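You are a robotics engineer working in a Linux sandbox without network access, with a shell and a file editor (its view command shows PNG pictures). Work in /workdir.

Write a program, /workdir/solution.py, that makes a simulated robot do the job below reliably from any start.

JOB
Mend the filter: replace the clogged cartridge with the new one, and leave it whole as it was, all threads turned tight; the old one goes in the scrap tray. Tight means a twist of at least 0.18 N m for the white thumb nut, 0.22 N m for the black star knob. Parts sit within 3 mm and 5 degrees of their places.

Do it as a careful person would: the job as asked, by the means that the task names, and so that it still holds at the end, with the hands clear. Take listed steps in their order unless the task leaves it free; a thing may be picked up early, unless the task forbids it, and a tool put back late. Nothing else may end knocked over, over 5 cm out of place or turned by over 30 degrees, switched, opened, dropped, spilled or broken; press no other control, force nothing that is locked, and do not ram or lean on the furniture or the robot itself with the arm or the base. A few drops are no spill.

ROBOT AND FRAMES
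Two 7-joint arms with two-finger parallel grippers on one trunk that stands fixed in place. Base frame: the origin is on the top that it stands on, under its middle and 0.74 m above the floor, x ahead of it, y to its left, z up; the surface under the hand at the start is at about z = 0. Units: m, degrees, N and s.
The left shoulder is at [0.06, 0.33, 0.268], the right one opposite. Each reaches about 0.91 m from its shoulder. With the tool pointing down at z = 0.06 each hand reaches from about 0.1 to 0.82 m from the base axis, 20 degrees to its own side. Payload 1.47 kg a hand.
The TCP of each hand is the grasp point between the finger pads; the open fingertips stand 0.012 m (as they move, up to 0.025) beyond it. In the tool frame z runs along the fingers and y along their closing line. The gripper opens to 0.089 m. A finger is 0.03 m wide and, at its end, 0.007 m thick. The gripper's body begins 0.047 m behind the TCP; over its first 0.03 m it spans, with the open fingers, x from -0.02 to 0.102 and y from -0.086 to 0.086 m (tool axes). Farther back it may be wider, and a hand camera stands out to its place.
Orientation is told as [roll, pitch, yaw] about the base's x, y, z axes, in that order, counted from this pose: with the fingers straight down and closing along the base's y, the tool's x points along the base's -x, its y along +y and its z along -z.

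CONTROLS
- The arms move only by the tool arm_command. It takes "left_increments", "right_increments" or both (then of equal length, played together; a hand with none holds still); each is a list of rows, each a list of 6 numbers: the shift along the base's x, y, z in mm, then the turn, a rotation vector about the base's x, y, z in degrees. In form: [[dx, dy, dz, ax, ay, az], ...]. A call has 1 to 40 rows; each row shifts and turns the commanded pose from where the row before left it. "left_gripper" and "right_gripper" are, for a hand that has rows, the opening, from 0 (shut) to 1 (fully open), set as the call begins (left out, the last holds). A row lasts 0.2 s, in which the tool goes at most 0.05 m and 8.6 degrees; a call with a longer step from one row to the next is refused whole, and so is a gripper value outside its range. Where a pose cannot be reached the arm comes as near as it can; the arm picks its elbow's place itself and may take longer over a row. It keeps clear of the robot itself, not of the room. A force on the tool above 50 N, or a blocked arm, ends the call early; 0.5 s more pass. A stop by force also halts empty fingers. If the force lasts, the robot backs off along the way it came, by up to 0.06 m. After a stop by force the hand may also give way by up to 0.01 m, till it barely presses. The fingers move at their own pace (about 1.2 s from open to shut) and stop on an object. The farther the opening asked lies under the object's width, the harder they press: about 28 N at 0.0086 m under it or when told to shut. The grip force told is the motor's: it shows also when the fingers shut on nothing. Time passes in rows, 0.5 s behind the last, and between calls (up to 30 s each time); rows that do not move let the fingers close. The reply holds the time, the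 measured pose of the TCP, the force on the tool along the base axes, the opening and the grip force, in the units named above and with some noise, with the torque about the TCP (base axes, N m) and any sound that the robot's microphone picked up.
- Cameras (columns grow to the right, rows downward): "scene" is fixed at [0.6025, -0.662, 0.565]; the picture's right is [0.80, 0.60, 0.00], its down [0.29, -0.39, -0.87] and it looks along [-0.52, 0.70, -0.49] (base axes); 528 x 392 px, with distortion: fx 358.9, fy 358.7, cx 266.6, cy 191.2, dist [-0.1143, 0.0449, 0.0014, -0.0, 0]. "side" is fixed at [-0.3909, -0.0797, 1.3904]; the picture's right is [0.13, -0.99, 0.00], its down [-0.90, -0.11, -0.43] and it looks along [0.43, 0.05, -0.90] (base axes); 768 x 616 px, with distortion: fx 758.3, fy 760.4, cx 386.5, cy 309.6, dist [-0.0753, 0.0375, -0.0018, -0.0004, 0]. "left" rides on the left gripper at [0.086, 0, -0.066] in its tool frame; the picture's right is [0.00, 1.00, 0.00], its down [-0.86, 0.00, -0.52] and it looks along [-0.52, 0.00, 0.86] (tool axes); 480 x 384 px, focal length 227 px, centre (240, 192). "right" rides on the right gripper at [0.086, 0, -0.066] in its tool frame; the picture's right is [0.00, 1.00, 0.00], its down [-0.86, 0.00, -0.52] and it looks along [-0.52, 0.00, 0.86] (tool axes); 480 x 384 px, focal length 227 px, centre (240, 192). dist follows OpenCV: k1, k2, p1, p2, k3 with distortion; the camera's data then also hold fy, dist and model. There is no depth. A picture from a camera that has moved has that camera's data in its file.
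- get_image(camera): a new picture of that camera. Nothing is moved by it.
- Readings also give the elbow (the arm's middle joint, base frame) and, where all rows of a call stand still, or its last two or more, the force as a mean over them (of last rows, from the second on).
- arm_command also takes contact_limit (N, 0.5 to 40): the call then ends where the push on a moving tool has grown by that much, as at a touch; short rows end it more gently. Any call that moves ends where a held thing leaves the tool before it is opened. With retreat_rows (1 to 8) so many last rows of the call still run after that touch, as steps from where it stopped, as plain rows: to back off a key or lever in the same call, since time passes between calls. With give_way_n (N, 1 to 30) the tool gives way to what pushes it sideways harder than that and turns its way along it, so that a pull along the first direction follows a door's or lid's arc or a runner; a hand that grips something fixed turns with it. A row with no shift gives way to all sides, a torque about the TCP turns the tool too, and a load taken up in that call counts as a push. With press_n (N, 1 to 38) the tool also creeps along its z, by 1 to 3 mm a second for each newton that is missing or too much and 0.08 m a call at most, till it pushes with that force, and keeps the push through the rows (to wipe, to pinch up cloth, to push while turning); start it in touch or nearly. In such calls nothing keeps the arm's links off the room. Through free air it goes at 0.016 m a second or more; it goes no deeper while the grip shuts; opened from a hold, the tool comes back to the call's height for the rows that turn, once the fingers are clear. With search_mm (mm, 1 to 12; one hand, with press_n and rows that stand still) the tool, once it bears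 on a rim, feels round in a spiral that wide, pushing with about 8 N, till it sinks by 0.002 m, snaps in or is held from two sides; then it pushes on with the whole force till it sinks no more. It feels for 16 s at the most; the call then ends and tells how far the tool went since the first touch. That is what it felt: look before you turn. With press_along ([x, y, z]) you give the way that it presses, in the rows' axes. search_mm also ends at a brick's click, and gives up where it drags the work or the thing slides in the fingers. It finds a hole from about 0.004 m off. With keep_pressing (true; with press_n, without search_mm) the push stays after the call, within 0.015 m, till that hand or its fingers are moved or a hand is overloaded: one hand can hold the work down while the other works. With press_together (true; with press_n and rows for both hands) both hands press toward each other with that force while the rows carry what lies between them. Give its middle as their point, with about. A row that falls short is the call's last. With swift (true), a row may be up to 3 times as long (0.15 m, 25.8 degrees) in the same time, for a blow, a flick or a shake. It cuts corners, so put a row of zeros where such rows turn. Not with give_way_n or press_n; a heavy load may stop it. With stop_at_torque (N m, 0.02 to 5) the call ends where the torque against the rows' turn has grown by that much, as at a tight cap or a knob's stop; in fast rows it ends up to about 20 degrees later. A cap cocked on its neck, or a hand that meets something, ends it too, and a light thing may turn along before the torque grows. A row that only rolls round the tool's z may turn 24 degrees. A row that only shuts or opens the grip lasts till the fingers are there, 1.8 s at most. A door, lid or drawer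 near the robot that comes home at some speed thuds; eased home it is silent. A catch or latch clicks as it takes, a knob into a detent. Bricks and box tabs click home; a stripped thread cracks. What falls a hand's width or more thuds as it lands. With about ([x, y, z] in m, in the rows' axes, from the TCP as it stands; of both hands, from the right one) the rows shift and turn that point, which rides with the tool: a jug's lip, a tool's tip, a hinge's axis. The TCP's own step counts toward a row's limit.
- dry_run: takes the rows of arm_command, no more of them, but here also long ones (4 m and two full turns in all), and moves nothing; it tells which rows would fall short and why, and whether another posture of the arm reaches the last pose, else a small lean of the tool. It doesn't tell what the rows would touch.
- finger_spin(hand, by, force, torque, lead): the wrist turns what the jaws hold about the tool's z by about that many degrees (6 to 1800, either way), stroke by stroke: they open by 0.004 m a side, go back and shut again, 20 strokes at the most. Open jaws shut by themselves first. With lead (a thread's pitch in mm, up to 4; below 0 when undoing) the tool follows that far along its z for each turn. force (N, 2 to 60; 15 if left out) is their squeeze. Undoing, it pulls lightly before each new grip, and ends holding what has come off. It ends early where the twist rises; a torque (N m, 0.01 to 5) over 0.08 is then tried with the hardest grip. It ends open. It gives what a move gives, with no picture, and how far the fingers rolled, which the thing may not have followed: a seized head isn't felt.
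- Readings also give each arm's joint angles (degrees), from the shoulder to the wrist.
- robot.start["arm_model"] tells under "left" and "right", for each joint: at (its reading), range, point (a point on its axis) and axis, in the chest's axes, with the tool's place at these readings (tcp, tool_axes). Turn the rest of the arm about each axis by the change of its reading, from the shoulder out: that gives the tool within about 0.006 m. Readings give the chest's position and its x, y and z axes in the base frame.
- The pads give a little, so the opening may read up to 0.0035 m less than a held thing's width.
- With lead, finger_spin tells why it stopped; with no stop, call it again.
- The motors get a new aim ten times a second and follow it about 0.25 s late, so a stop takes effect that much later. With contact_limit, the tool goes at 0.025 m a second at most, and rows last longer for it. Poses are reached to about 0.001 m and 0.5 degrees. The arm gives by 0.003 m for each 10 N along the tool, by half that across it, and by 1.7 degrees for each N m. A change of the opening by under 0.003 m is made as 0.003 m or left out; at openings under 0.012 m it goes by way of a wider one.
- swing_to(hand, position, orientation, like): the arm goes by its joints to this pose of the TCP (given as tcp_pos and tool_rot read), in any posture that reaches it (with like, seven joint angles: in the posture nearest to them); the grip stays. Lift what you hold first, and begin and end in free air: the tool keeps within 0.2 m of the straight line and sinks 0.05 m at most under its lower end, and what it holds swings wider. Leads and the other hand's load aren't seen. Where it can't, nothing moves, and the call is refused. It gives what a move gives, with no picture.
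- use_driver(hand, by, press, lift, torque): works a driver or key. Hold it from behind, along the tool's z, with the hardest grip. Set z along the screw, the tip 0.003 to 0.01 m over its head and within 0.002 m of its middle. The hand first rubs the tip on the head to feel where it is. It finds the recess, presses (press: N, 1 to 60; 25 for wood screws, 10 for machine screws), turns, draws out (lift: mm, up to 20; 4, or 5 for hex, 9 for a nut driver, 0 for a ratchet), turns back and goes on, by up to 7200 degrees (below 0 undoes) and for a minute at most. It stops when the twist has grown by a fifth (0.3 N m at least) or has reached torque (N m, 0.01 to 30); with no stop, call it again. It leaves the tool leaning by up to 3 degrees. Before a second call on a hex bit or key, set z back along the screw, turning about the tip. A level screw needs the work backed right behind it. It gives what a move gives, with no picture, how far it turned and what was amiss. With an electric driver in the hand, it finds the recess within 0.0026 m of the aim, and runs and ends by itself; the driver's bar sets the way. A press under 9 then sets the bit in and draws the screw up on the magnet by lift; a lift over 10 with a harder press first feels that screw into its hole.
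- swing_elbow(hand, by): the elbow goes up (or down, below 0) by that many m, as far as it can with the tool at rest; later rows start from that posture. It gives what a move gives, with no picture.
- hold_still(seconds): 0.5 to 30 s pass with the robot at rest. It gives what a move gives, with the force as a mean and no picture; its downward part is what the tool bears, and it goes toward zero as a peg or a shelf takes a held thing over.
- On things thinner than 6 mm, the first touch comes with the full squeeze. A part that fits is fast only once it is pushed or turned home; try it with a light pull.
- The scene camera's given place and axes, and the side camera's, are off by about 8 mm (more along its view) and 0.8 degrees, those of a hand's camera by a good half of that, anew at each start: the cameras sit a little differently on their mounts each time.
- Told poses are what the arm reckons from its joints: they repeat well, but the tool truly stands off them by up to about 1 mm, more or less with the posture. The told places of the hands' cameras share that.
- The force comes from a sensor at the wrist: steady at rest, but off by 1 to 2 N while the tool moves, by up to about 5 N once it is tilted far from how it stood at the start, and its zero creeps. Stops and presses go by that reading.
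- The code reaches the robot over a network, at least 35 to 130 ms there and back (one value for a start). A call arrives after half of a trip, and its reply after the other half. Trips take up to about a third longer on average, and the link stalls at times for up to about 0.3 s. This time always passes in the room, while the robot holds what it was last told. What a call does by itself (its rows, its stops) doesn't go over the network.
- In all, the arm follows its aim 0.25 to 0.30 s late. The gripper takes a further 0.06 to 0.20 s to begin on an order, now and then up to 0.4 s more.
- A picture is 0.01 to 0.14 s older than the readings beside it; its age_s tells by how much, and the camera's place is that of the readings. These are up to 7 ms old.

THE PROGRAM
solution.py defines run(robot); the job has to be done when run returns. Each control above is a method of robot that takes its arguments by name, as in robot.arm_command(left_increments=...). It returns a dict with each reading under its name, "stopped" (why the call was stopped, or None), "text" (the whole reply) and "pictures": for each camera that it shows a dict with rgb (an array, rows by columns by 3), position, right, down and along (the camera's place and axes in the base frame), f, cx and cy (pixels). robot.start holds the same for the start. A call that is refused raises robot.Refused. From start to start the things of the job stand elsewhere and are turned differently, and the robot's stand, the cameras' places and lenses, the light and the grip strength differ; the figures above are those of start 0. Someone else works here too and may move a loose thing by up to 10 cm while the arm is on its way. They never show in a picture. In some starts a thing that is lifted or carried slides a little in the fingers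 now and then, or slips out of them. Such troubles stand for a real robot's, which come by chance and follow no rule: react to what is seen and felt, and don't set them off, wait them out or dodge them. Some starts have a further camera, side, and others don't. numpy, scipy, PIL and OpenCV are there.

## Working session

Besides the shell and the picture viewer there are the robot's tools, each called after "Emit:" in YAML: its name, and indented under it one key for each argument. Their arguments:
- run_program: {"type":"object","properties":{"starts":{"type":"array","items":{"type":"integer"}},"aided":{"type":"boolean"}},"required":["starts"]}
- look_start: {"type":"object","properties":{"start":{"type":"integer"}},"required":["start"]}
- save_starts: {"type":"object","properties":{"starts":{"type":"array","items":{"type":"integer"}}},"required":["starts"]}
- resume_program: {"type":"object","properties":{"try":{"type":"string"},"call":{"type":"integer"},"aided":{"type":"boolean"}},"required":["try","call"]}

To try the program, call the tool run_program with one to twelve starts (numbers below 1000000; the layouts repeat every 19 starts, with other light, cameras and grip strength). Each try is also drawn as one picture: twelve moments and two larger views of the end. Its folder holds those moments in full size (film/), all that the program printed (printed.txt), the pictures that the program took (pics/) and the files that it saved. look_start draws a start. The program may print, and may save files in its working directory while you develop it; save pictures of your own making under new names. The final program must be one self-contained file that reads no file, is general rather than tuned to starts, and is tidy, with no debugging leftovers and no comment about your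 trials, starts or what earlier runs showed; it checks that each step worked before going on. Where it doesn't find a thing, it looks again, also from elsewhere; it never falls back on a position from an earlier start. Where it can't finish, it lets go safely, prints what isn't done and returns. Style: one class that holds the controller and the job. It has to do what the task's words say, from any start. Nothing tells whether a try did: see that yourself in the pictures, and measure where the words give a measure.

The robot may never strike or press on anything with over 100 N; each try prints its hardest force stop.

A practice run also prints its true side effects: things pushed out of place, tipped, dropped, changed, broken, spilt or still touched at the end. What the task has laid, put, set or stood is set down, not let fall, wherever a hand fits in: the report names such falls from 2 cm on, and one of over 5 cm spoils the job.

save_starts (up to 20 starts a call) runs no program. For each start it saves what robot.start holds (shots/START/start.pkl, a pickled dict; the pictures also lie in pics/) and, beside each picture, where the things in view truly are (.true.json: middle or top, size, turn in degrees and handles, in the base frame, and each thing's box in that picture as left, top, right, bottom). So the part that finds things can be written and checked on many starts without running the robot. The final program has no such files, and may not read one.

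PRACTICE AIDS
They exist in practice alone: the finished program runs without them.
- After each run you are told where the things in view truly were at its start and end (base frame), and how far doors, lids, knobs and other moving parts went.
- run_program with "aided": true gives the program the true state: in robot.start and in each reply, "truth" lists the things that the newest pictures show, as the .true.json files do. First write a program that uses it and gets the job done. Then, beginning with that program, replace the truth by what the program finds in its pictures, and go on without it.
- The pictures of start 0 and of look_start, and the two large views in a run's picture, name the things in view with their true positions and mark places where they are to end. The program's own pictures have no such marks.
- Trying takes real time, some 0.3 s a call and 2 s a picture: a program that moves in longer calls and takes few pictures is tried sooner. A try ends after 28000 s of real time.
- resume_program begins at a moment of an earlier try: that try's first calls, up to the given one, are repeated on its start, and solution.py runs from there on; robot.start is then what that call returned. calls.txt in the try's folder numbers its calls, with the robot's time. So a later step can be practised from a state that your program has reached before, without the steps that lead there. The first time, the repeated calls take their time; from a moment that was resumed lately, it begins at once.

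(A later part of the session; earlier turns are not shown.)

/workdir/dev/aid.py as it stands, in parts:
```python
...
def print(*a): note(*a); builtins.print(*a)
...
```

```bash
cd /workdir && for d in runs/068_start* runs/060_start*; do echo "$d printed=$(wc -c < $d/printed.txt) spins=$(grep -c finger_spin $d/calls.txt) images=$(grep -c get_image $d/calls.txt) swings=$(grep -c swing_to $d/calls.txt) calls=$(wc -l < $d/calls.txt)"; done; ls runs/068_start214 runs/068_start214/film; cmp solution.py dev/core_k.py && echo same
```

```text
runs/068_start213 printed=0 spins=12 images=35 swings=48 calls=288
runs/068_start214 printed=0 spins=13 images=35 swings=47 calls=281
runs/068_start215 printed=0 spins=12 images=32 swings=41 calls=270
runs/068_start216 printed=0 spins=12 images=39 swings=55 calls=297
runs/068_start217 printed=0 spins=12 images=32 swings=39 calls=273
runs/068_start218 printed=0 spins=12 images=42 swings=63 calls=301
runs/068_start219 printed=0 spins=12 images=35 swings=56 calls=295
runs/068_start220 printed=0 spins=12 images=32 swings=40 calls=272
runs/068_start221 printed=0 spins=12 images=36 swings=48 calls=294
runs/068_start222 printed=0 spins=12 images=35 swings=54 calls=289
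runs/068_start223 printed=0 spins=12 images=39 swings=51 calls=293
runs/068_start224 printed=0 spins=12 images=39 swings=57 calls=309
runs/060_start201 printed=0 spins=13 images=32 swings=39 calls=284
runs/060_start202 printed=0 spins=12 images=39 swings=56 calls=306
runs/060_start203 printed=0 spins=12 images=35 swings=52 calls=276
runs/060_start204 printed=0 spins=12 images=32 swings=41 calls=269
runs/060_start205 printed=0 spins=12 images=32 swings=41 calls=279
runs/060_start206 printed=0 spins=12 images=35 swings=51 calls=282
runs/060_start207 printed=0 spins=12 images=36 swings=47 calls=288
runs/060_start208 printed=0 spins=12 images=39 swings=56 calls=314
runs/060_start209 printed=0 spins=12 images=32 swings=39 calls=279
runs/060_start210 printed=0 spins=12 images=32 swings=43 calls=276
runs/060_start211 printed=0 spins=12 images=39 swings=55 calls=307
runs/060_start212 printed=0 spins=12 images=36 swings=50 calls=297
runs/068_start214:
calls.txt
film
film.png
pics
printed.txt
solution.py

runs/068_start214/film:
00_0s.png
01_13s.png
02_29s.png
03_62s.png
04_147s.png
05_273s.png
06_326s.png
07_487s.png
08_615s.png
09_848s.png
10_1052s.png
11_1186s.png
same
```

View /workdir/runs/068_start214/film.png

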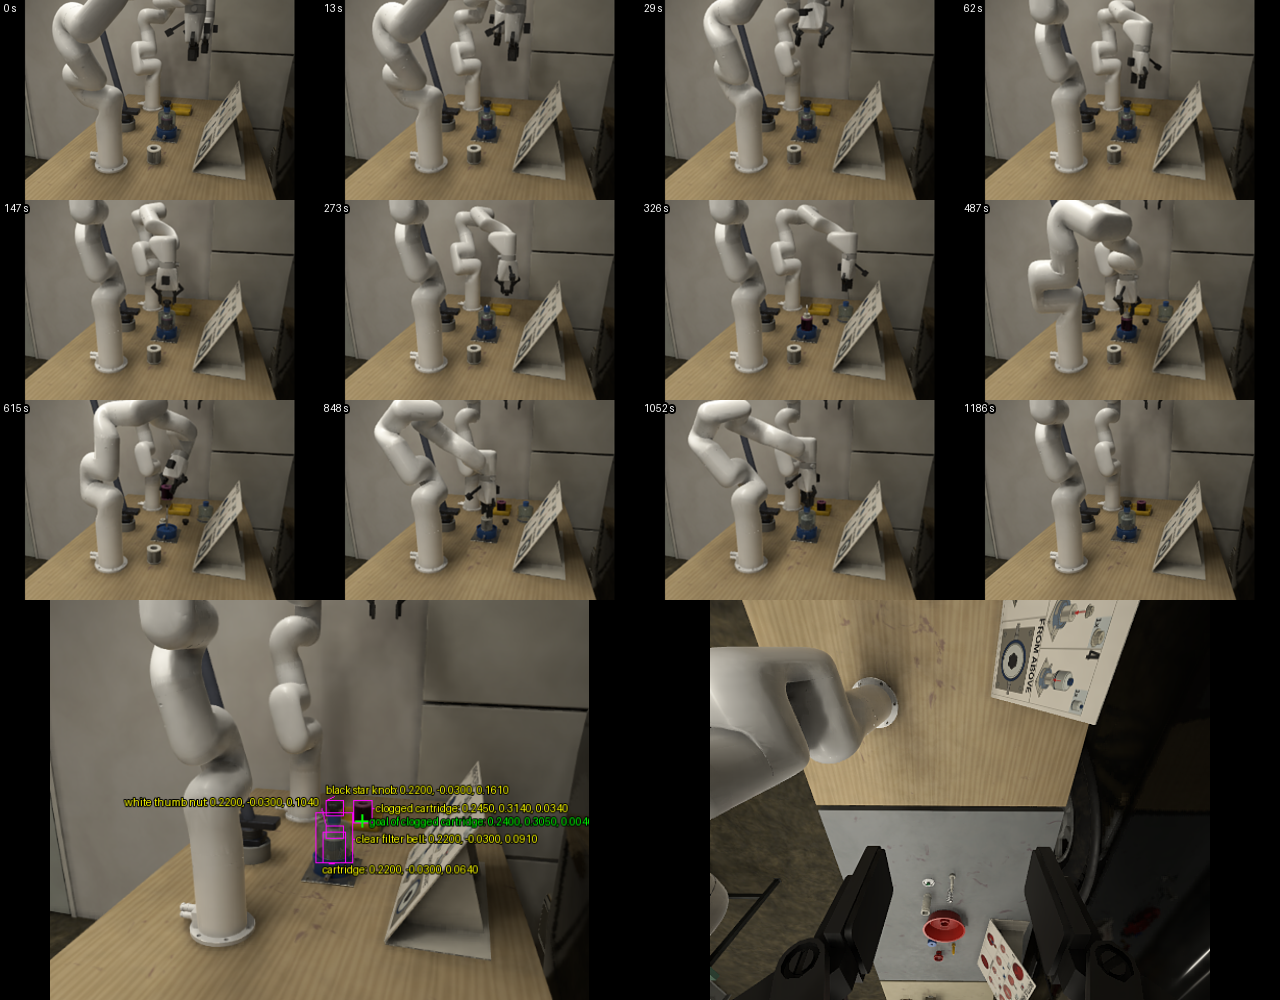

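View /workdir/runs/068_start224/film.png

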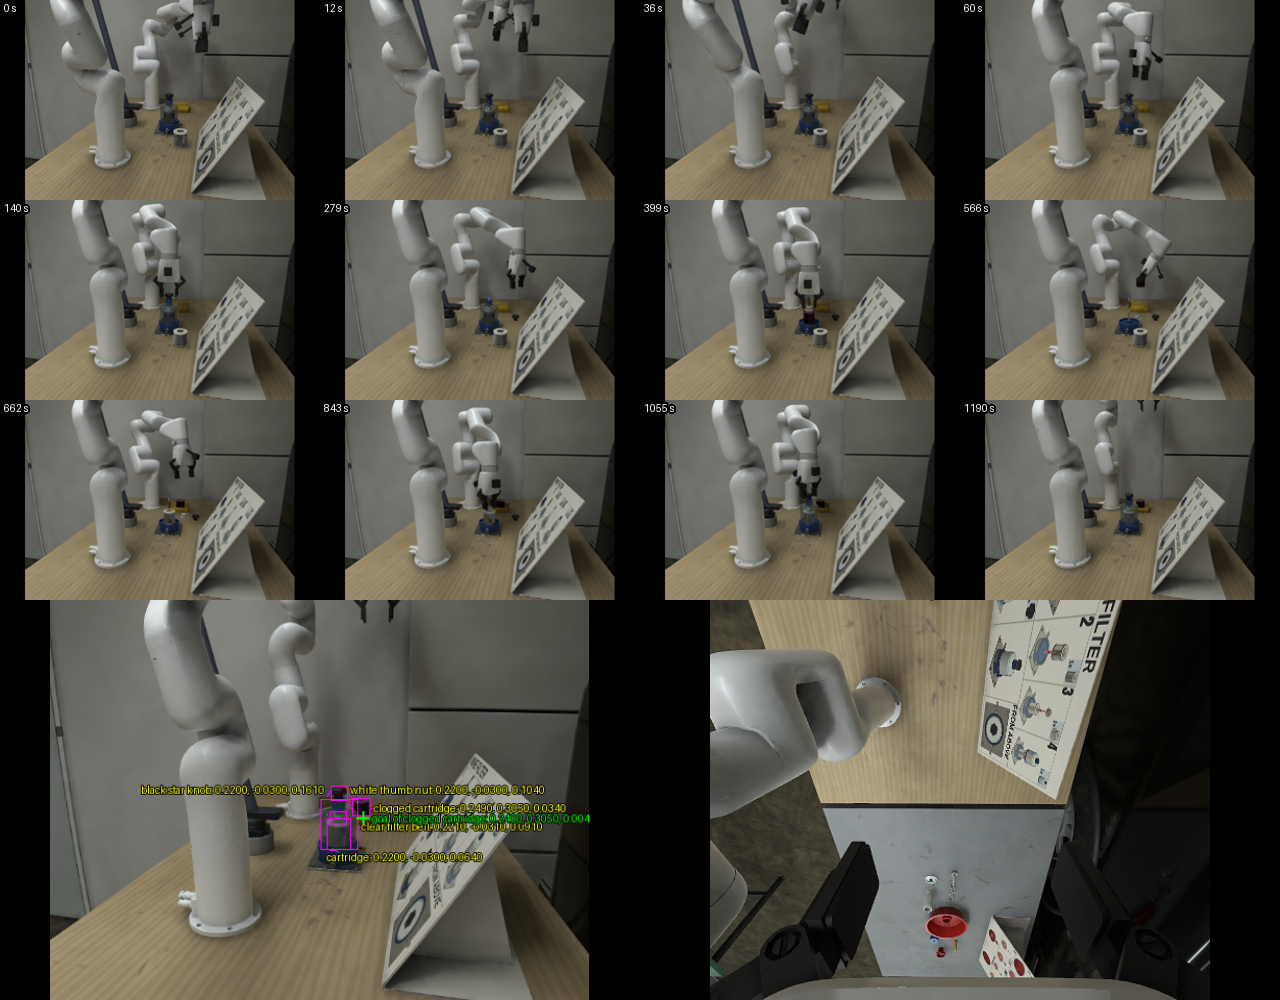

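```bash
cd /workdir && ls runs/068_start218/pics | head -8; ls runs/068_start218/pics/*.png | wc -l; python3 - <<'EOF'
import glob,re
for d in sorted(glob.glob('runs/068_start*')+glob.glob('runs/060_start*')):
    L=[l.split() for l in open(d+'/calls.txt')]
    s=''
    for l in L:
        n=l[3] if len(l)>3 else l[-1]
        s+={'get_image':'i','finger_spin':'F','swing_elbow':'E'}.get(n,'')
    print(d[-3:],re.sub(r'i+',lambda m:' %d '%len(m.group()),s))
EOF
```

```text
000_left.json
000_left.png
000_right.json
000_right.png
000_scene.json
000_scene.png
000_side.json
000_side.png
46
201  12 FFFE 2 EE 2 FFFFE 2 EE 1 E 6 EFFFE 6 EFFFE 1 
202  12 FFFE 4 FFFE 2 EE 1 E 13 EFFFE 3 EE 3 EFFFE 1 
203  15 FFFE 2 E 2 FFFE 2 E 1 E 6 FFFE 6 FFFE 1 
204  12 FFFE 4 FFFEEE 2 E 7 FFFE 3 EE 3 FFFE 1 
205  12 FFFEE 4 FFFE 2 EE 1 E 6 EFFFE 3 EE 3 EFFFE 1 
206  12 FFFEEE 7 FFFEEE 2 E 1 E 6 FFFE 6 EFFFE 1 
207  16 FFFE 4 FFFEE 2 EE 1 E 6 FFFE 3 EE 3 EFFFE 1 
208  12 FFFE 4 FFFE 2 E 14 EEFFFE 6 EFFFE 1 
209  12 FFFEEE 2 E 2 FFFEEE 2 E 7 EFFFE 3 EE 3 FFFE 1 
210  12 FFFE 4 FFFE 2 EE 1 E 6 EFFFE 3 EE 3 EFFFE 1 
211  12 FFFE 2 EE 2 FFFEEE 2 EE 7 FFFE 3 EE 10 FFFE 1 
212  12 FFFE 5 FFFE 2 E 10 FFFE 3 E 3 FFFE 1 
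213  15 FFFEEE 4 FFFEEE 9 FFFE 3 EE 3 FFFE 1 
214  12 FFFEE 2 EE 5 FFFFE 9 FFFE 6 FFFE 1 
215  12 FFFE 4 FFFE 2 EE 1 E 6 EFFFE 6 EFFFE 1 
216  12 FFFE 4 FFFE 2 E 14 EFFFE 6 FFFE 1 
217  12 FFFE 4 FFFE 2 EE 1 E 6 EFFFE 3 EE 3 EFFFE 1 
218  12 FFFEEE 7 FFFE 2 E 1 E 6 FFFE 10 E 3 EFFFE 1 
219  15 FFFE 4 FFFEEEE 2 E 1 E 6 EEFFFE 6 EFFFE 1 
220  12 FFFE 4 FFFE 2 EE 1 E 6 EFFFE 3 EE 3 EFFFE 1 
221  16 FFFE 4 FFFE 2 EE 1 E 6 EFFFE 3 EE 3 EFFFE 1 
222  12 FFFE 7 FFFE 2 E 1 E 6 FFFE 3 EE 3 FFFE 1 
223  12 FFFE 4 FFFE 2 EE 1 E 6 FFFE 13 FFFE 1 
224  12 FFFE 4 FFFE 2 EE 1 E 13 EFFFE 6 EFFFE 1 
```

```bash
cd /workdir && sed -n 760,1000p dev/core.py
```

```text
            poses = (best[:, None] + steps * 0.45 * margin).reshape(-1, 3)
        return best[0], found.max()

    # ---------------------------------------------------------------- finding things

    def best_view(self, hand, point, distance, lean, earlier=()):
        """Cost, TCP and tool axes for a clear look at a point, from another side than earlier pictures."""
        axes = self.facing(np.arange(-180.0, 180, 15), lean)
        positions = point - axes @ (CAMERA + distance * CAMERA_AXIS)
        cost = self.rate(hand, positions, axes, FULL_OPENING)
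        sight = point - np.linspace(0.04, distance, 12)[:, None, None] * (axes @ CAMERA_AXIS)
        cost += (0.03 - self.gap_to_things(sight, np.asarray(point)).min(0)).clip(0) / 0.004
        for view in earlier:
            cost += 8 * (axes[:, :, 1] @ view["told"][1][0]).clip(0) ** 2
        best = cost.argmin()
        return cost[best], positions[best], axes[best]

    def look_at(self, point, distance, leans):
        """Pictures of a point from as many sides as there are leans, as far as the hand gets there."""
        views = []
        if self.read("opening") < FULL_OPENING - 0.003:
            self.set_opening(FULL_OPENING)
        for lean in leans:
            for farther, steeper in ((1.0, 0), (1.25, 10), (1.6, 25)):
                cost, position, axes = self.best_view(self.hand, point, distance * farther,
                                                      max(lean - steeper, min(lean, 0)), views)
                if cost < 20:
                    self.travel(position, axes)
                    views.append(self.look())
                    break
        return views

    def use_nearer_hand(self, point, distance):
        self.use(min(HANDS, key=lambda hand: self.best_view(hand, point, distance, 0)[0] + 5 * (hand != self.hand)))

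    def calibrate(self, equation=None):
        """Least squares for the error of the camera's mount and the rod's place as this arm reckons it."""
        equations = self.evidence[self.hand]
        if equation is not None:
            equations.append(equation)
        if equations:
            weights = 1 / np.r_[0.003, 0.003, 0.008, [np.radians(0.35)] * 3, 0.05, 0.05]
            prior = np.c_[np.diag(weights), weights * np.r_[np.zeros(6), self.places["filter"][:2]]]
            system = np.vstack([prior, *equations])
            solution = np.linalg.lstsq(system[:, :-1], system[:, -1], rcond=None)[0]
            self.mount_error[self.hand] = solution[:6]
            shift = np.r_[solution[6:], 0] - self.places["filter"]
            for name in [*self.on_filter(), "filter"]:
                self.places[name] = self.places[name] + shift

    def sight(self, view, name, spread):
        """Learn from a picture of the filter's base or of a part at a known place; tells whether it shows."""
        _, quality, foot, _ = self.fit([view], name, self.places[name], spread=[spread] * 3, rounds=14)
        if quality < (FAIR_FIT if name == "filter" else GOOD_FIT):
            return False
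        reach = (SHAPES[name][-1][1] - 0.01) * UP
        (position, frame), (told_position, told_frame) = self.eye(view), view["told"]
        seen = frame @ (foot + reach - position)
        along = np.outer(seen, seen) / (seen @ seen)
        weights = ((np.eye(3) - along) / 0.0006 + along / 0.005) * min(1, quality / 0.5) ** 2
        on_rod = self.is_on_rod(name)
        known = told_frame @ (self.places[name] * (UP if on_rod else 1) + reach - told_position) - seen
        self.calibrate(weights @ np.c_[np.eye(3), np.cross(np.eye(3), seen).T, -told_frame[:, :2] * on_rod, known])
        return True

    def get_bearings(self):
        """Look at the filter from three sides, to learn where this hand's camera sits and the rod stands."""
        top = [name for name in self.on_filter()[-1:] if name != "nut" and self.is_seated(name)]
        views = self.look_at(self.on_rod(0.12), 0.24, (0, -10, 5))
        for spread in (0.008, 0.003):
            self.evidence[self.hand], seen = [], 0
            for view in views:
                seen += any([self.sight(view, name, spread) for name in top + ["filter"]])
        if seen < 2:
            self.evidence[self.hand], self.mount_error[self.hand] = [], np.zeros(6)
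        return seen >= 2

    def survey(self):
        """Find the leaflet, the filter, the tray and the new cartridge."""
        self.overview = self.look_from_afar() + [self.look(hand) for hand in HANDS]
        for count, point in enumerate(SWEEP):
            self.use("left" if point[1] > 0 else "right")
            self.overview += self.look_at(np.array(point), 0.55, (-25, -20))
            if count == 0:
                continue
            self.table, _ = self.best_pose(self.table_scores, np.mgrid[-0.1:0.55:0.04, -0.36:0.37:0.04, 0:180:5], 110)
            self.leaflet, sure = self.best_pose(self.leaflet_scores,
                                                np.mgrid[-0.35:0.72:0.04, -0.56:0.57:0.04, -180:180:10], 220)
            self.table[2] += 180 * (np.cos(np.radians(self.table[2] - self.leaflet[2])) < 0)
            self.places, found = {}, {}
            for name in ("tray", "filter", "new cartridge"):
                spot, found[name] = self.spots(self.overview, name, (0.22, 0), 0.5)[0]
                self.places[name] = spot * [1, 1, 0]
            self.places.update({name: self.on_rod(part.seat) for name, part in PARTS.items() if name not in found})
            if found["tray"] > 0.6 and found["filter"] > 0.3 and (sure > 0.5 or count >= 3):
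                self.use(self.better_hand("old cartridge", "tray", 0))
                if self.get_bearings():
                    return
        raise RuntimeError("the filter and the tray are not both to be seen")

    def locate(self, name, views, reach):
        """Correct a part's place by close pictures, or forget it if the last does not show it within reach."""
        foot, spine, spread = self.places[name], self.spines[name], (reach / 3, reach / 3, 0)
        _, quality, found, spine = self.fit(views[-1:], name, foot, spine, spread)
        if quality < FAIR_FIT or np.linalg.norm(found - foot) > reach:
            self.forget(name)
            raise RuntimeError(f"the {name} is not where it should be")
        if len(views) > 1:
            _, _, found, spine = self.fit(views, name, found, spine, spread)
        self.places[name], self.spines[name] = found, spine

    def forget(self, name):
        self.last_seen[name] = self.places.pop(name) * [1, 1, 0]

    def examine(self, name, spot):
        """Look closely at a spot and try every way in which a part could rest there: quality, foot, spine."""
        part = PARTS[name]
        self.use_nearer_hand(spot, 0.22)
        views = self.look_at(spot, 0.22, (0, 25, 25))
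        spot = self.spots(self.without_fixtures(views), name, spot, 0.04)[0][0]
        fits = []
        for tilt in np.radians(part.tilts):
            for bearing in np.radians(np.arange(0, 360, 30 if 0 < tilt < np.pi else 360)):
                spine = np.array([np.sin(tilt) * np.cos(bearing), np.sin(tilt) * np.sin(bearing), np.cos(tilt)])
                guess = self.resting(name, spot - spine * min(part.handle, part.height - 0.01), spine)
                fits.append(self.fit(views, name, *guess, (0.006, 0.006, 0.002), 5))
        fits.sort(key=lambda fit: -fit[0])
        flat, propped = (max((self.fit(views, name, foot, spine, (0.003, 0.003, rise), 14, tipping)
                              for _, _, foot, spine in fits[:5]), key=lambda fit: fit[0])
                         for rise, tipping in ((0.002, 0.0), (0.005, 0.2)))
        if propped[0] > 1.2 * flat[0] and propped[3] @ flat[3] < 0.995:
            return propped[1] - 0.06, *propped[2:]  # a pose that is so free fits clutter more easily
        return flat[1:]

    def feel_on_rod(self, name):
        """Feel for a part's top, with a fingertip on either side of the rod; tells whether the part is there."""
        part = PARTS[name]
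        seat, offset = self.on_rod(part.seat), (part.height + self.fingertip(part.width / 2)) * UP
        start = self.on_rod(ROD_TIP + 0.02) + offset
        _, axes = self.best_yaw(self.hand, name, seat, offset, 0)
        self.set_opening(part.width / 2)
        self.travel(start, axes)
        for _ in range(2):  # a jolt can pass for a touch
            self.move(seat + offset - 0.005 * UP, axes, contact_limit=3)
        above = (self.tcp() - seat - offset)[2]
        self.move(start, axes)
        self.places[name], self.spines[name] = seat + above * (above > 0.003) * UP, UP
        if above < -0.003:
            del self.places[name]
        return name in self.places

    def examine_perch(self):
        """A bell whose hole has missed the rod leans on the rod's tip: see which way."""
        views = self.look_at(self.on_rod(0.15), 0.24, (0, 20, 20))
        spines = Rotation.from_rotvec(np.vstack([self.ring(0.15, 6), self.ring(0.4, 12)])).apply(UP)
        fits = [self.fit(views, "bell", self.on_rod(ROD_TIP - BELL_NECK), spine, [0.006] * 3, 6, 0.1)
                for spine in spines]
        fits = [self.fit(views, "bell", foot, spine, [0.003] * 3, 14, 0.08)
                for _, _, foot, spine in sorted(fits, key=lambda fit: -fit[0])[:4]]
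        _, quality, foot, spine = max(fits, key=lambda fit: fit[0])
        if quality > FAIR_FIT:
            self.places["bell"], self.spines["bell"] = foot, spine

    def find_tray_again(self):
        last = self.places["tray"]
        self.use_nearer_hand(last, 0.4)
        spot, sure = self.spots(self.look_at(last, 0.4, (-20, -20)), "tray", last, 0.25)[0]
        if sure > 0.6:
            self.places["tray"] = spot * [1, 1, 0]

    def search(self, name):
        """Find a part again: on the rod, near where it was last, or anywhere on the table."""
        part, last = PARTS[name], self.last_seen[name]
        tried, best, needed = [], (0, None, None), 0.4
        rod_round = 0 if self.from_rod(last) < 0.08 else 1
        for count, point in enumerate(np.array([last, last, *SWEEP])):
            if count == rod_round and self.feel_on_rod(name):
                return
            distance = 0.5 if count else 0.35
            self.use_nearer_hand(point, distance)
            views = self.without_fixtures(self.look_at(point, distance, (-10, -10)))
            for spot, sure in self.spots(views, name, point, distance):
                if sure > needed and best[0] < SURE_FIT and all(np.linalg.norm(spot - old) > 0.025 for old in tried):
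                    tried.append(spot)
                    quality, foot, spine = self.examine(name, spot)
                    middle = foot + spine * part.height / 2
                    quality -= 0.03 * sum(np.linalg.norm((middle - pose[1])[:2]) < 0.06 for pose in self.failures)
                    if quality > best[0] and self.from_rod(middle) > 0.05 + part.radius / 2:
                        best, needed = (quality, foot, spine), max(0.4, 0.8 * sure * (quality > GOOD_FIT))
            if best[0] > max(SURE_FIT - 0.03 * count, FAIR_FIT):
                self.places[name], self.spines[name] = best[1:]
                return
        raise LookupError(f"the {name} is nowhere to be seen")

    # ---------------------------------------------------------------- handling

    def on_rod(self, height):
        return self.places["filter"] + height * UP

    def from_rod(self, point):
        return np.linalg.norm((point - self.places["filter"])[:2])

    def is_on_rod(self, name):
        return self.from_rod(self.places[name]) < ON_ROD and self.is_upright(name)

    def is_seated(self, name):
        return np.allclose(self.places[name], self.on_rod(PARTS[name].seat))

    def on_filter(self):
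        """The parts on the rod, from the lowest to the highest."""
        names = [name for name in PARTS if name in self.places and self.is_on_rod(name)]
        return sorted(names, key=lambda name: PARTS[name].seat + PARTS[name].height)

    def is_upright(self, name):
        return self.spines[name][2] > 0.999

    def usual_spine(self, name):
        return self.facing(0.0, PARTS[name].lean)[2]

    def is_usual(self, name, spine):
        """Whether a part with this axis in the tool frame is held as it is when taken upright."""
        return spine @ self.usual_spine(name) > 0.9999

    def rise(self, foot):
        """The lift that takes a part clear of the table, or of the rod if it is on it."""
        return ROD_TIP + 0.028 - foot[2] if self.from_rod(foot) < 0.04 else 0.06

    def better_hand(self, name, goal, loyalty=3):
        """The hand that can more easily take a part and bring it to its goal."""
        part = PARTS[name]

        def cost(hand):
            taking, bringing = self.best_grasp(hand, name, self.places[name], self.spines[name]).cost, 0
            if not np.isfinite(taking):
                return 1000 + loyalty * (hand != self.hand)
            if self.is_upright(name) and goal == "table":
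                bringing = self.free_spot(hand, name, self.usual_offset(part), self.usual_spine(name))[0]
            elif self.is_upright(name):
                foot = self.on_rod(part.seat) if goal == "filter" else self.places["tray"] + TRAY_FLOOR * UP
                bringing = self.best_yaw(hand, name, foot, rise=self.rise(foot))[0]
            return taking + min(50, bringing) + loyalty * (hand != self.hand)
```

```bash
cd /workdir && python3 - <<'EOF'
import glob,os
from PIL import Image, ImageDraw
sel={'060_start202':(21,30),'060_start208':(20,29),'060_start211':(28,37),'060_start212':(19,28),'068_start216':(20,29),'068_start218':(30,39),'068_start223':(26,35),'068_start224':(20,29)}
W,H=200,160
for part,keys in enumerate((list(sel)[:4],list(sel)[4:])):
    M=Image.new('RGB',(W*9,H*len(keys)))
    for r,k in enumerate(keys):
        P=[p for p in sorted(glob.glob(f'runs/{k}/pics/*.png')) if not os.path.basename(p).startswith('000_')]
        a,b=sel[k]
        for c,p in enumerate(P[a:b]):
            im=Image.open(p).convert('RGB').resize((W,H),Image.LANCZOS)
            ImageDraw.Draw(im).text((2,2),k[-3:]+' '+os.path.basename(p)[:-4],fill=(255,255,0))
            M.paste(im,(c*W,r*H))
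    M.save(f'dev/research_{part}.png')
EOF
```

```text
(no output)
```

View /workdir/dev/research_0.png

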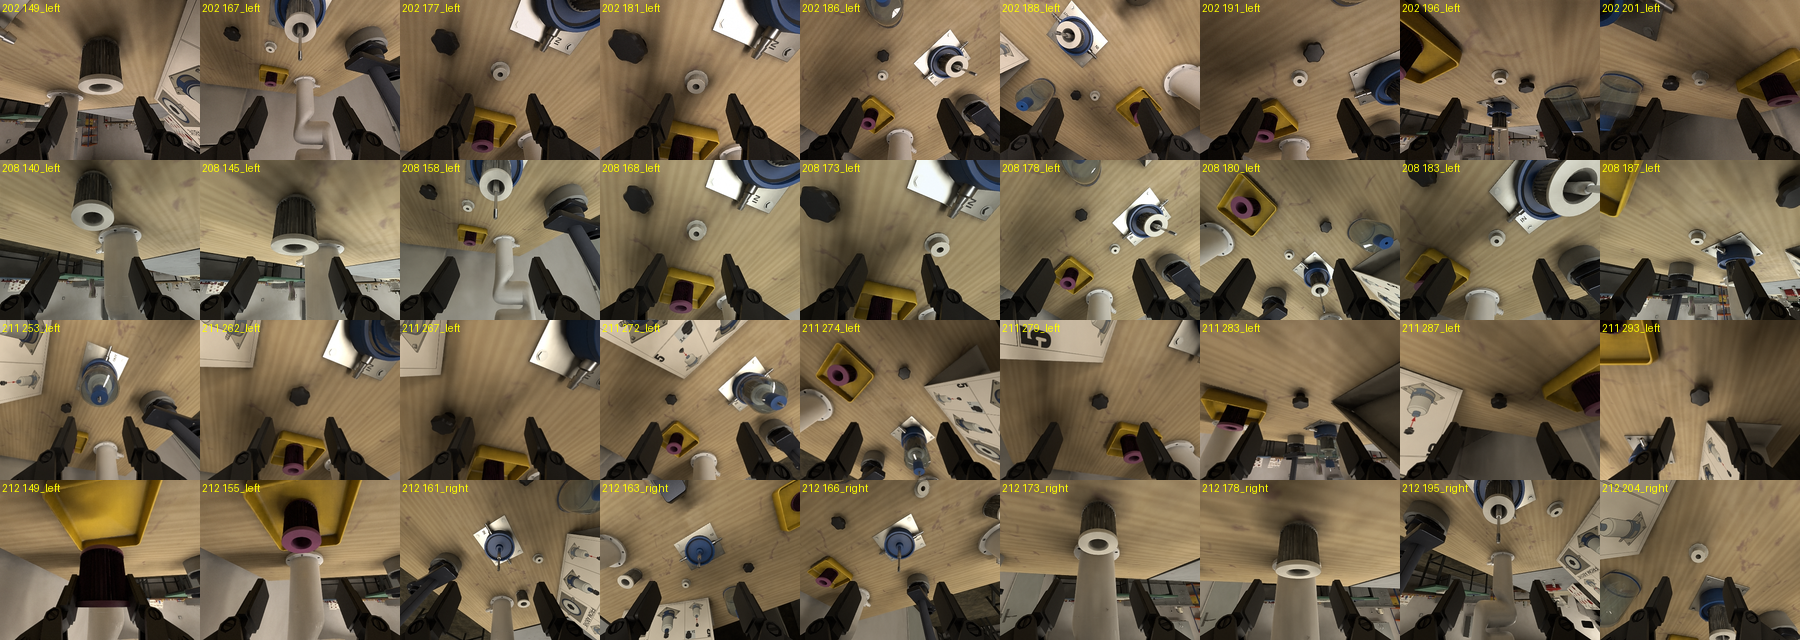

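View /workdir/dev/research_1.png

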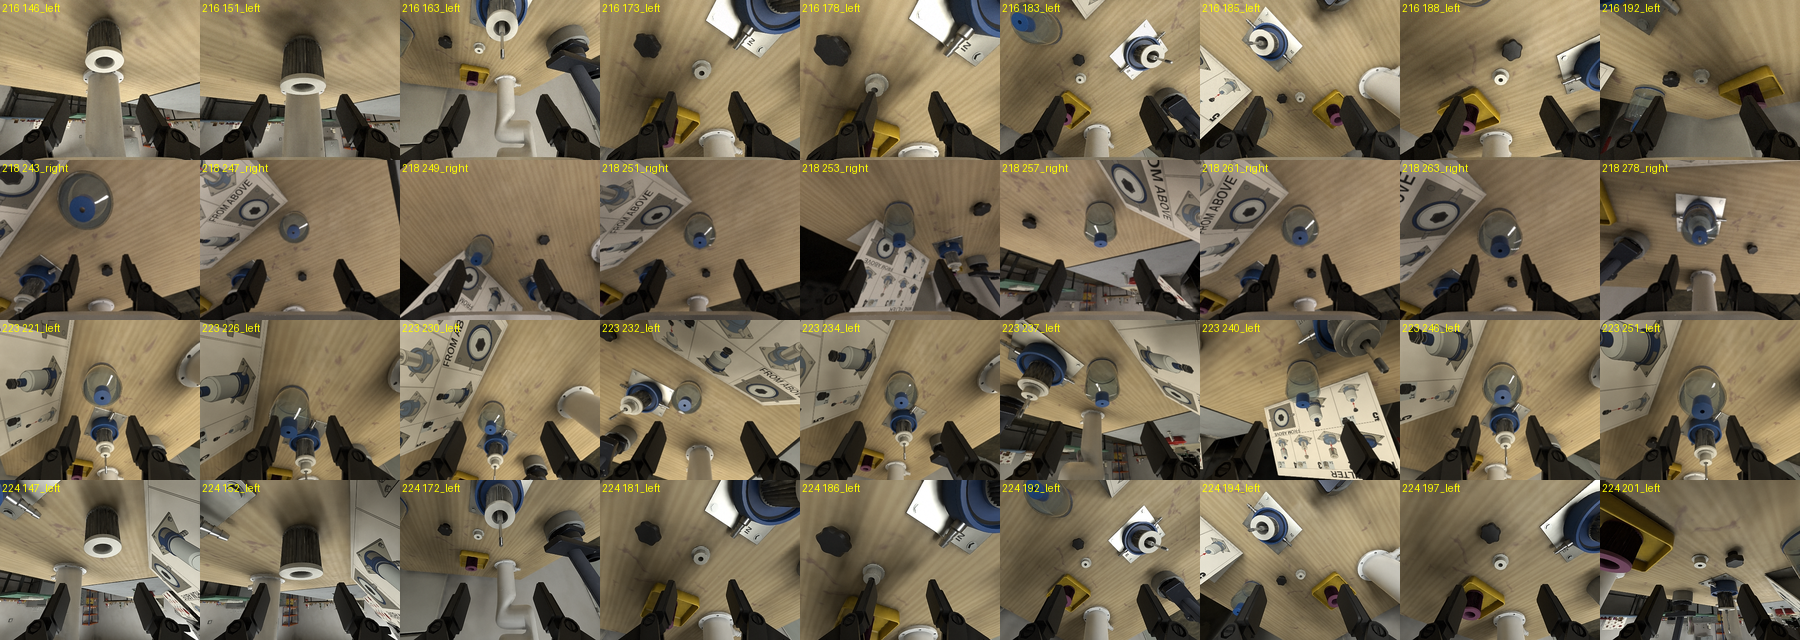

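```bash
cd /workdir && python3 - <<'EOF'
import glob,os
from PIL import Image, ImageDraw
P=[p for p in sorted(glob.glob('runs/060_start212/pics/*.png')) if not os.path.basename(p).startswith('000_')][11:19]
M=Image.new('RGB',(320*4,256*2))
for c,p in enumerate(P):
    im=Image.open(p).convert('RGB').resize((320,256),Image.LANCZOS)
    ImageDraw.Draw(im).text((2,2),os.path.basename(p)[:-4],fill=(255,255,0))
    M.paste(im,(c%4*320,c//4*256))
M.save('dev/research_2.png')
EOF
awk '$1>=55 && $1<=125 {printf "%s:%s:%s ", $1,$2,substr($4,1,7)}' runs/060_start212/calls.txt; echo; cmp solution.py dev/core_k.py && cmp solution.py runs/068_start224/solution.py && echo "solution.py is the tested program"; grep -nE "open\(|truth|pickle|imwrite|\.save|print\(" solution.py
```

```text
55:278.4:arm_com 56:279.1:arm_com 57:279.9:arm_com 58:280.7:arm_com 59:282.1:arm_com 60:283.1:arm_com 61:285.1:arm_com 62:286.9:arm_com 63:287.8:arm_com 64:289.9:arm_com 65:291.0:swing_t 66:297.9:arm_com 67:298.8:arm_com 68:300.9:arm_com 69:303.6:arm_com 70:304.6:swing_t 71:304.6:get_ima 72:308.7:arm_com 73:309.5:arm_com 74:310.2:arm_com 75:311.0:arm_com 76:313.0:arm_com 77:314.0:arm_com 78:320.2:arm_com 79:321.5:arm_com 80:325.2:arm_com 81:326.2:arm_com 82:327.0:arm_com 83:329.3:arm_com 84:330.6:arm_com 85:332.0:arm_com 86:332.1:get_ima 87:337.2:arm_com 88:338.7:swing_t 89:338.8:get_ima 90:343.8:arm_com 91:344.6:arm_com 92:345.3:arm_com 93:346.1:arm_com 94:347.5:arm_com 95:414.2:finger_ 96:489.3:finger_ 97:521.1:finger_ 98:521.8:arm_com 99:522.9:arm_com 100:526.2:arm_com 101:531.6:arm_com 102:532.9:swing_e 103:537.6:arm_com 104:540.1:arm_com 105:540.9:arm_com 106:543.5:arm_com 107:544.9:arm_com 108:546.5:arm_com 109:546.5:get_ima 110:548.3:arm_com 111:549.4:swing_t 112:550.9:swing_t 113:550.9:get_ima 114:557.7:arm_com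 115:558.5:arm_com 116:559.3:arm_com 117:560.0:arm_com 118:562.1:arm_com 119:563.2:arm_com 120:569.3:arm_com 121:572.8:arm_com 122:575.4:arm_com 123:576.5:swing_e 124:578.2:arm_com 125:579.0:arm_com 
solution.py is the tested program
1264:            print(f"Stopped: {error}. Not done: " + ", ".join(f"{name} to the {goal}" for name, goal in steps))
1276:            print(f"The arm is not back at rest: {error}")
```

View /workdir/dev/research_2.png

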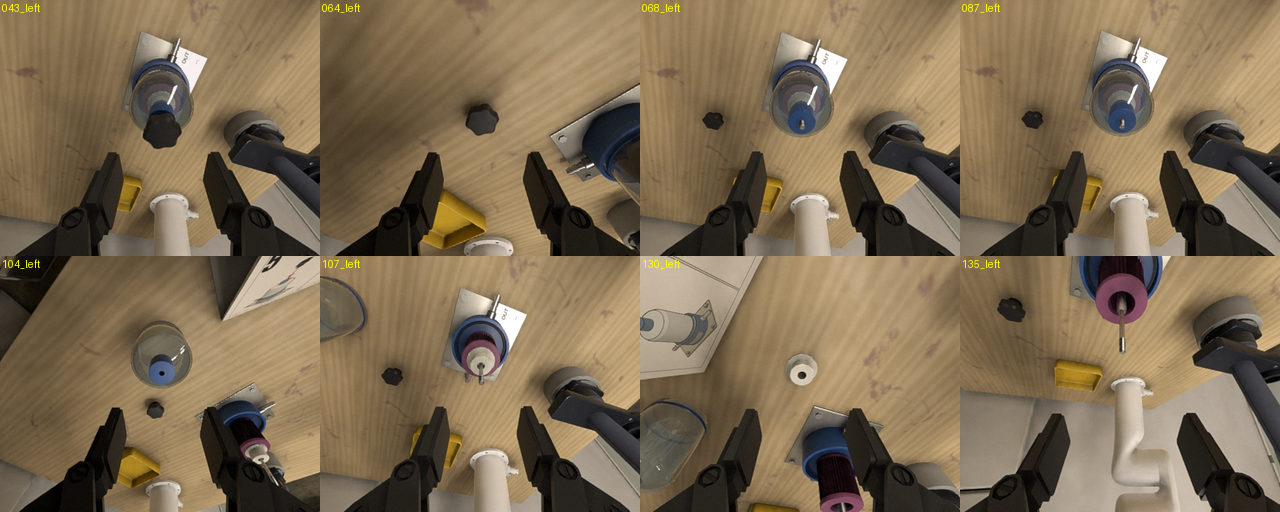

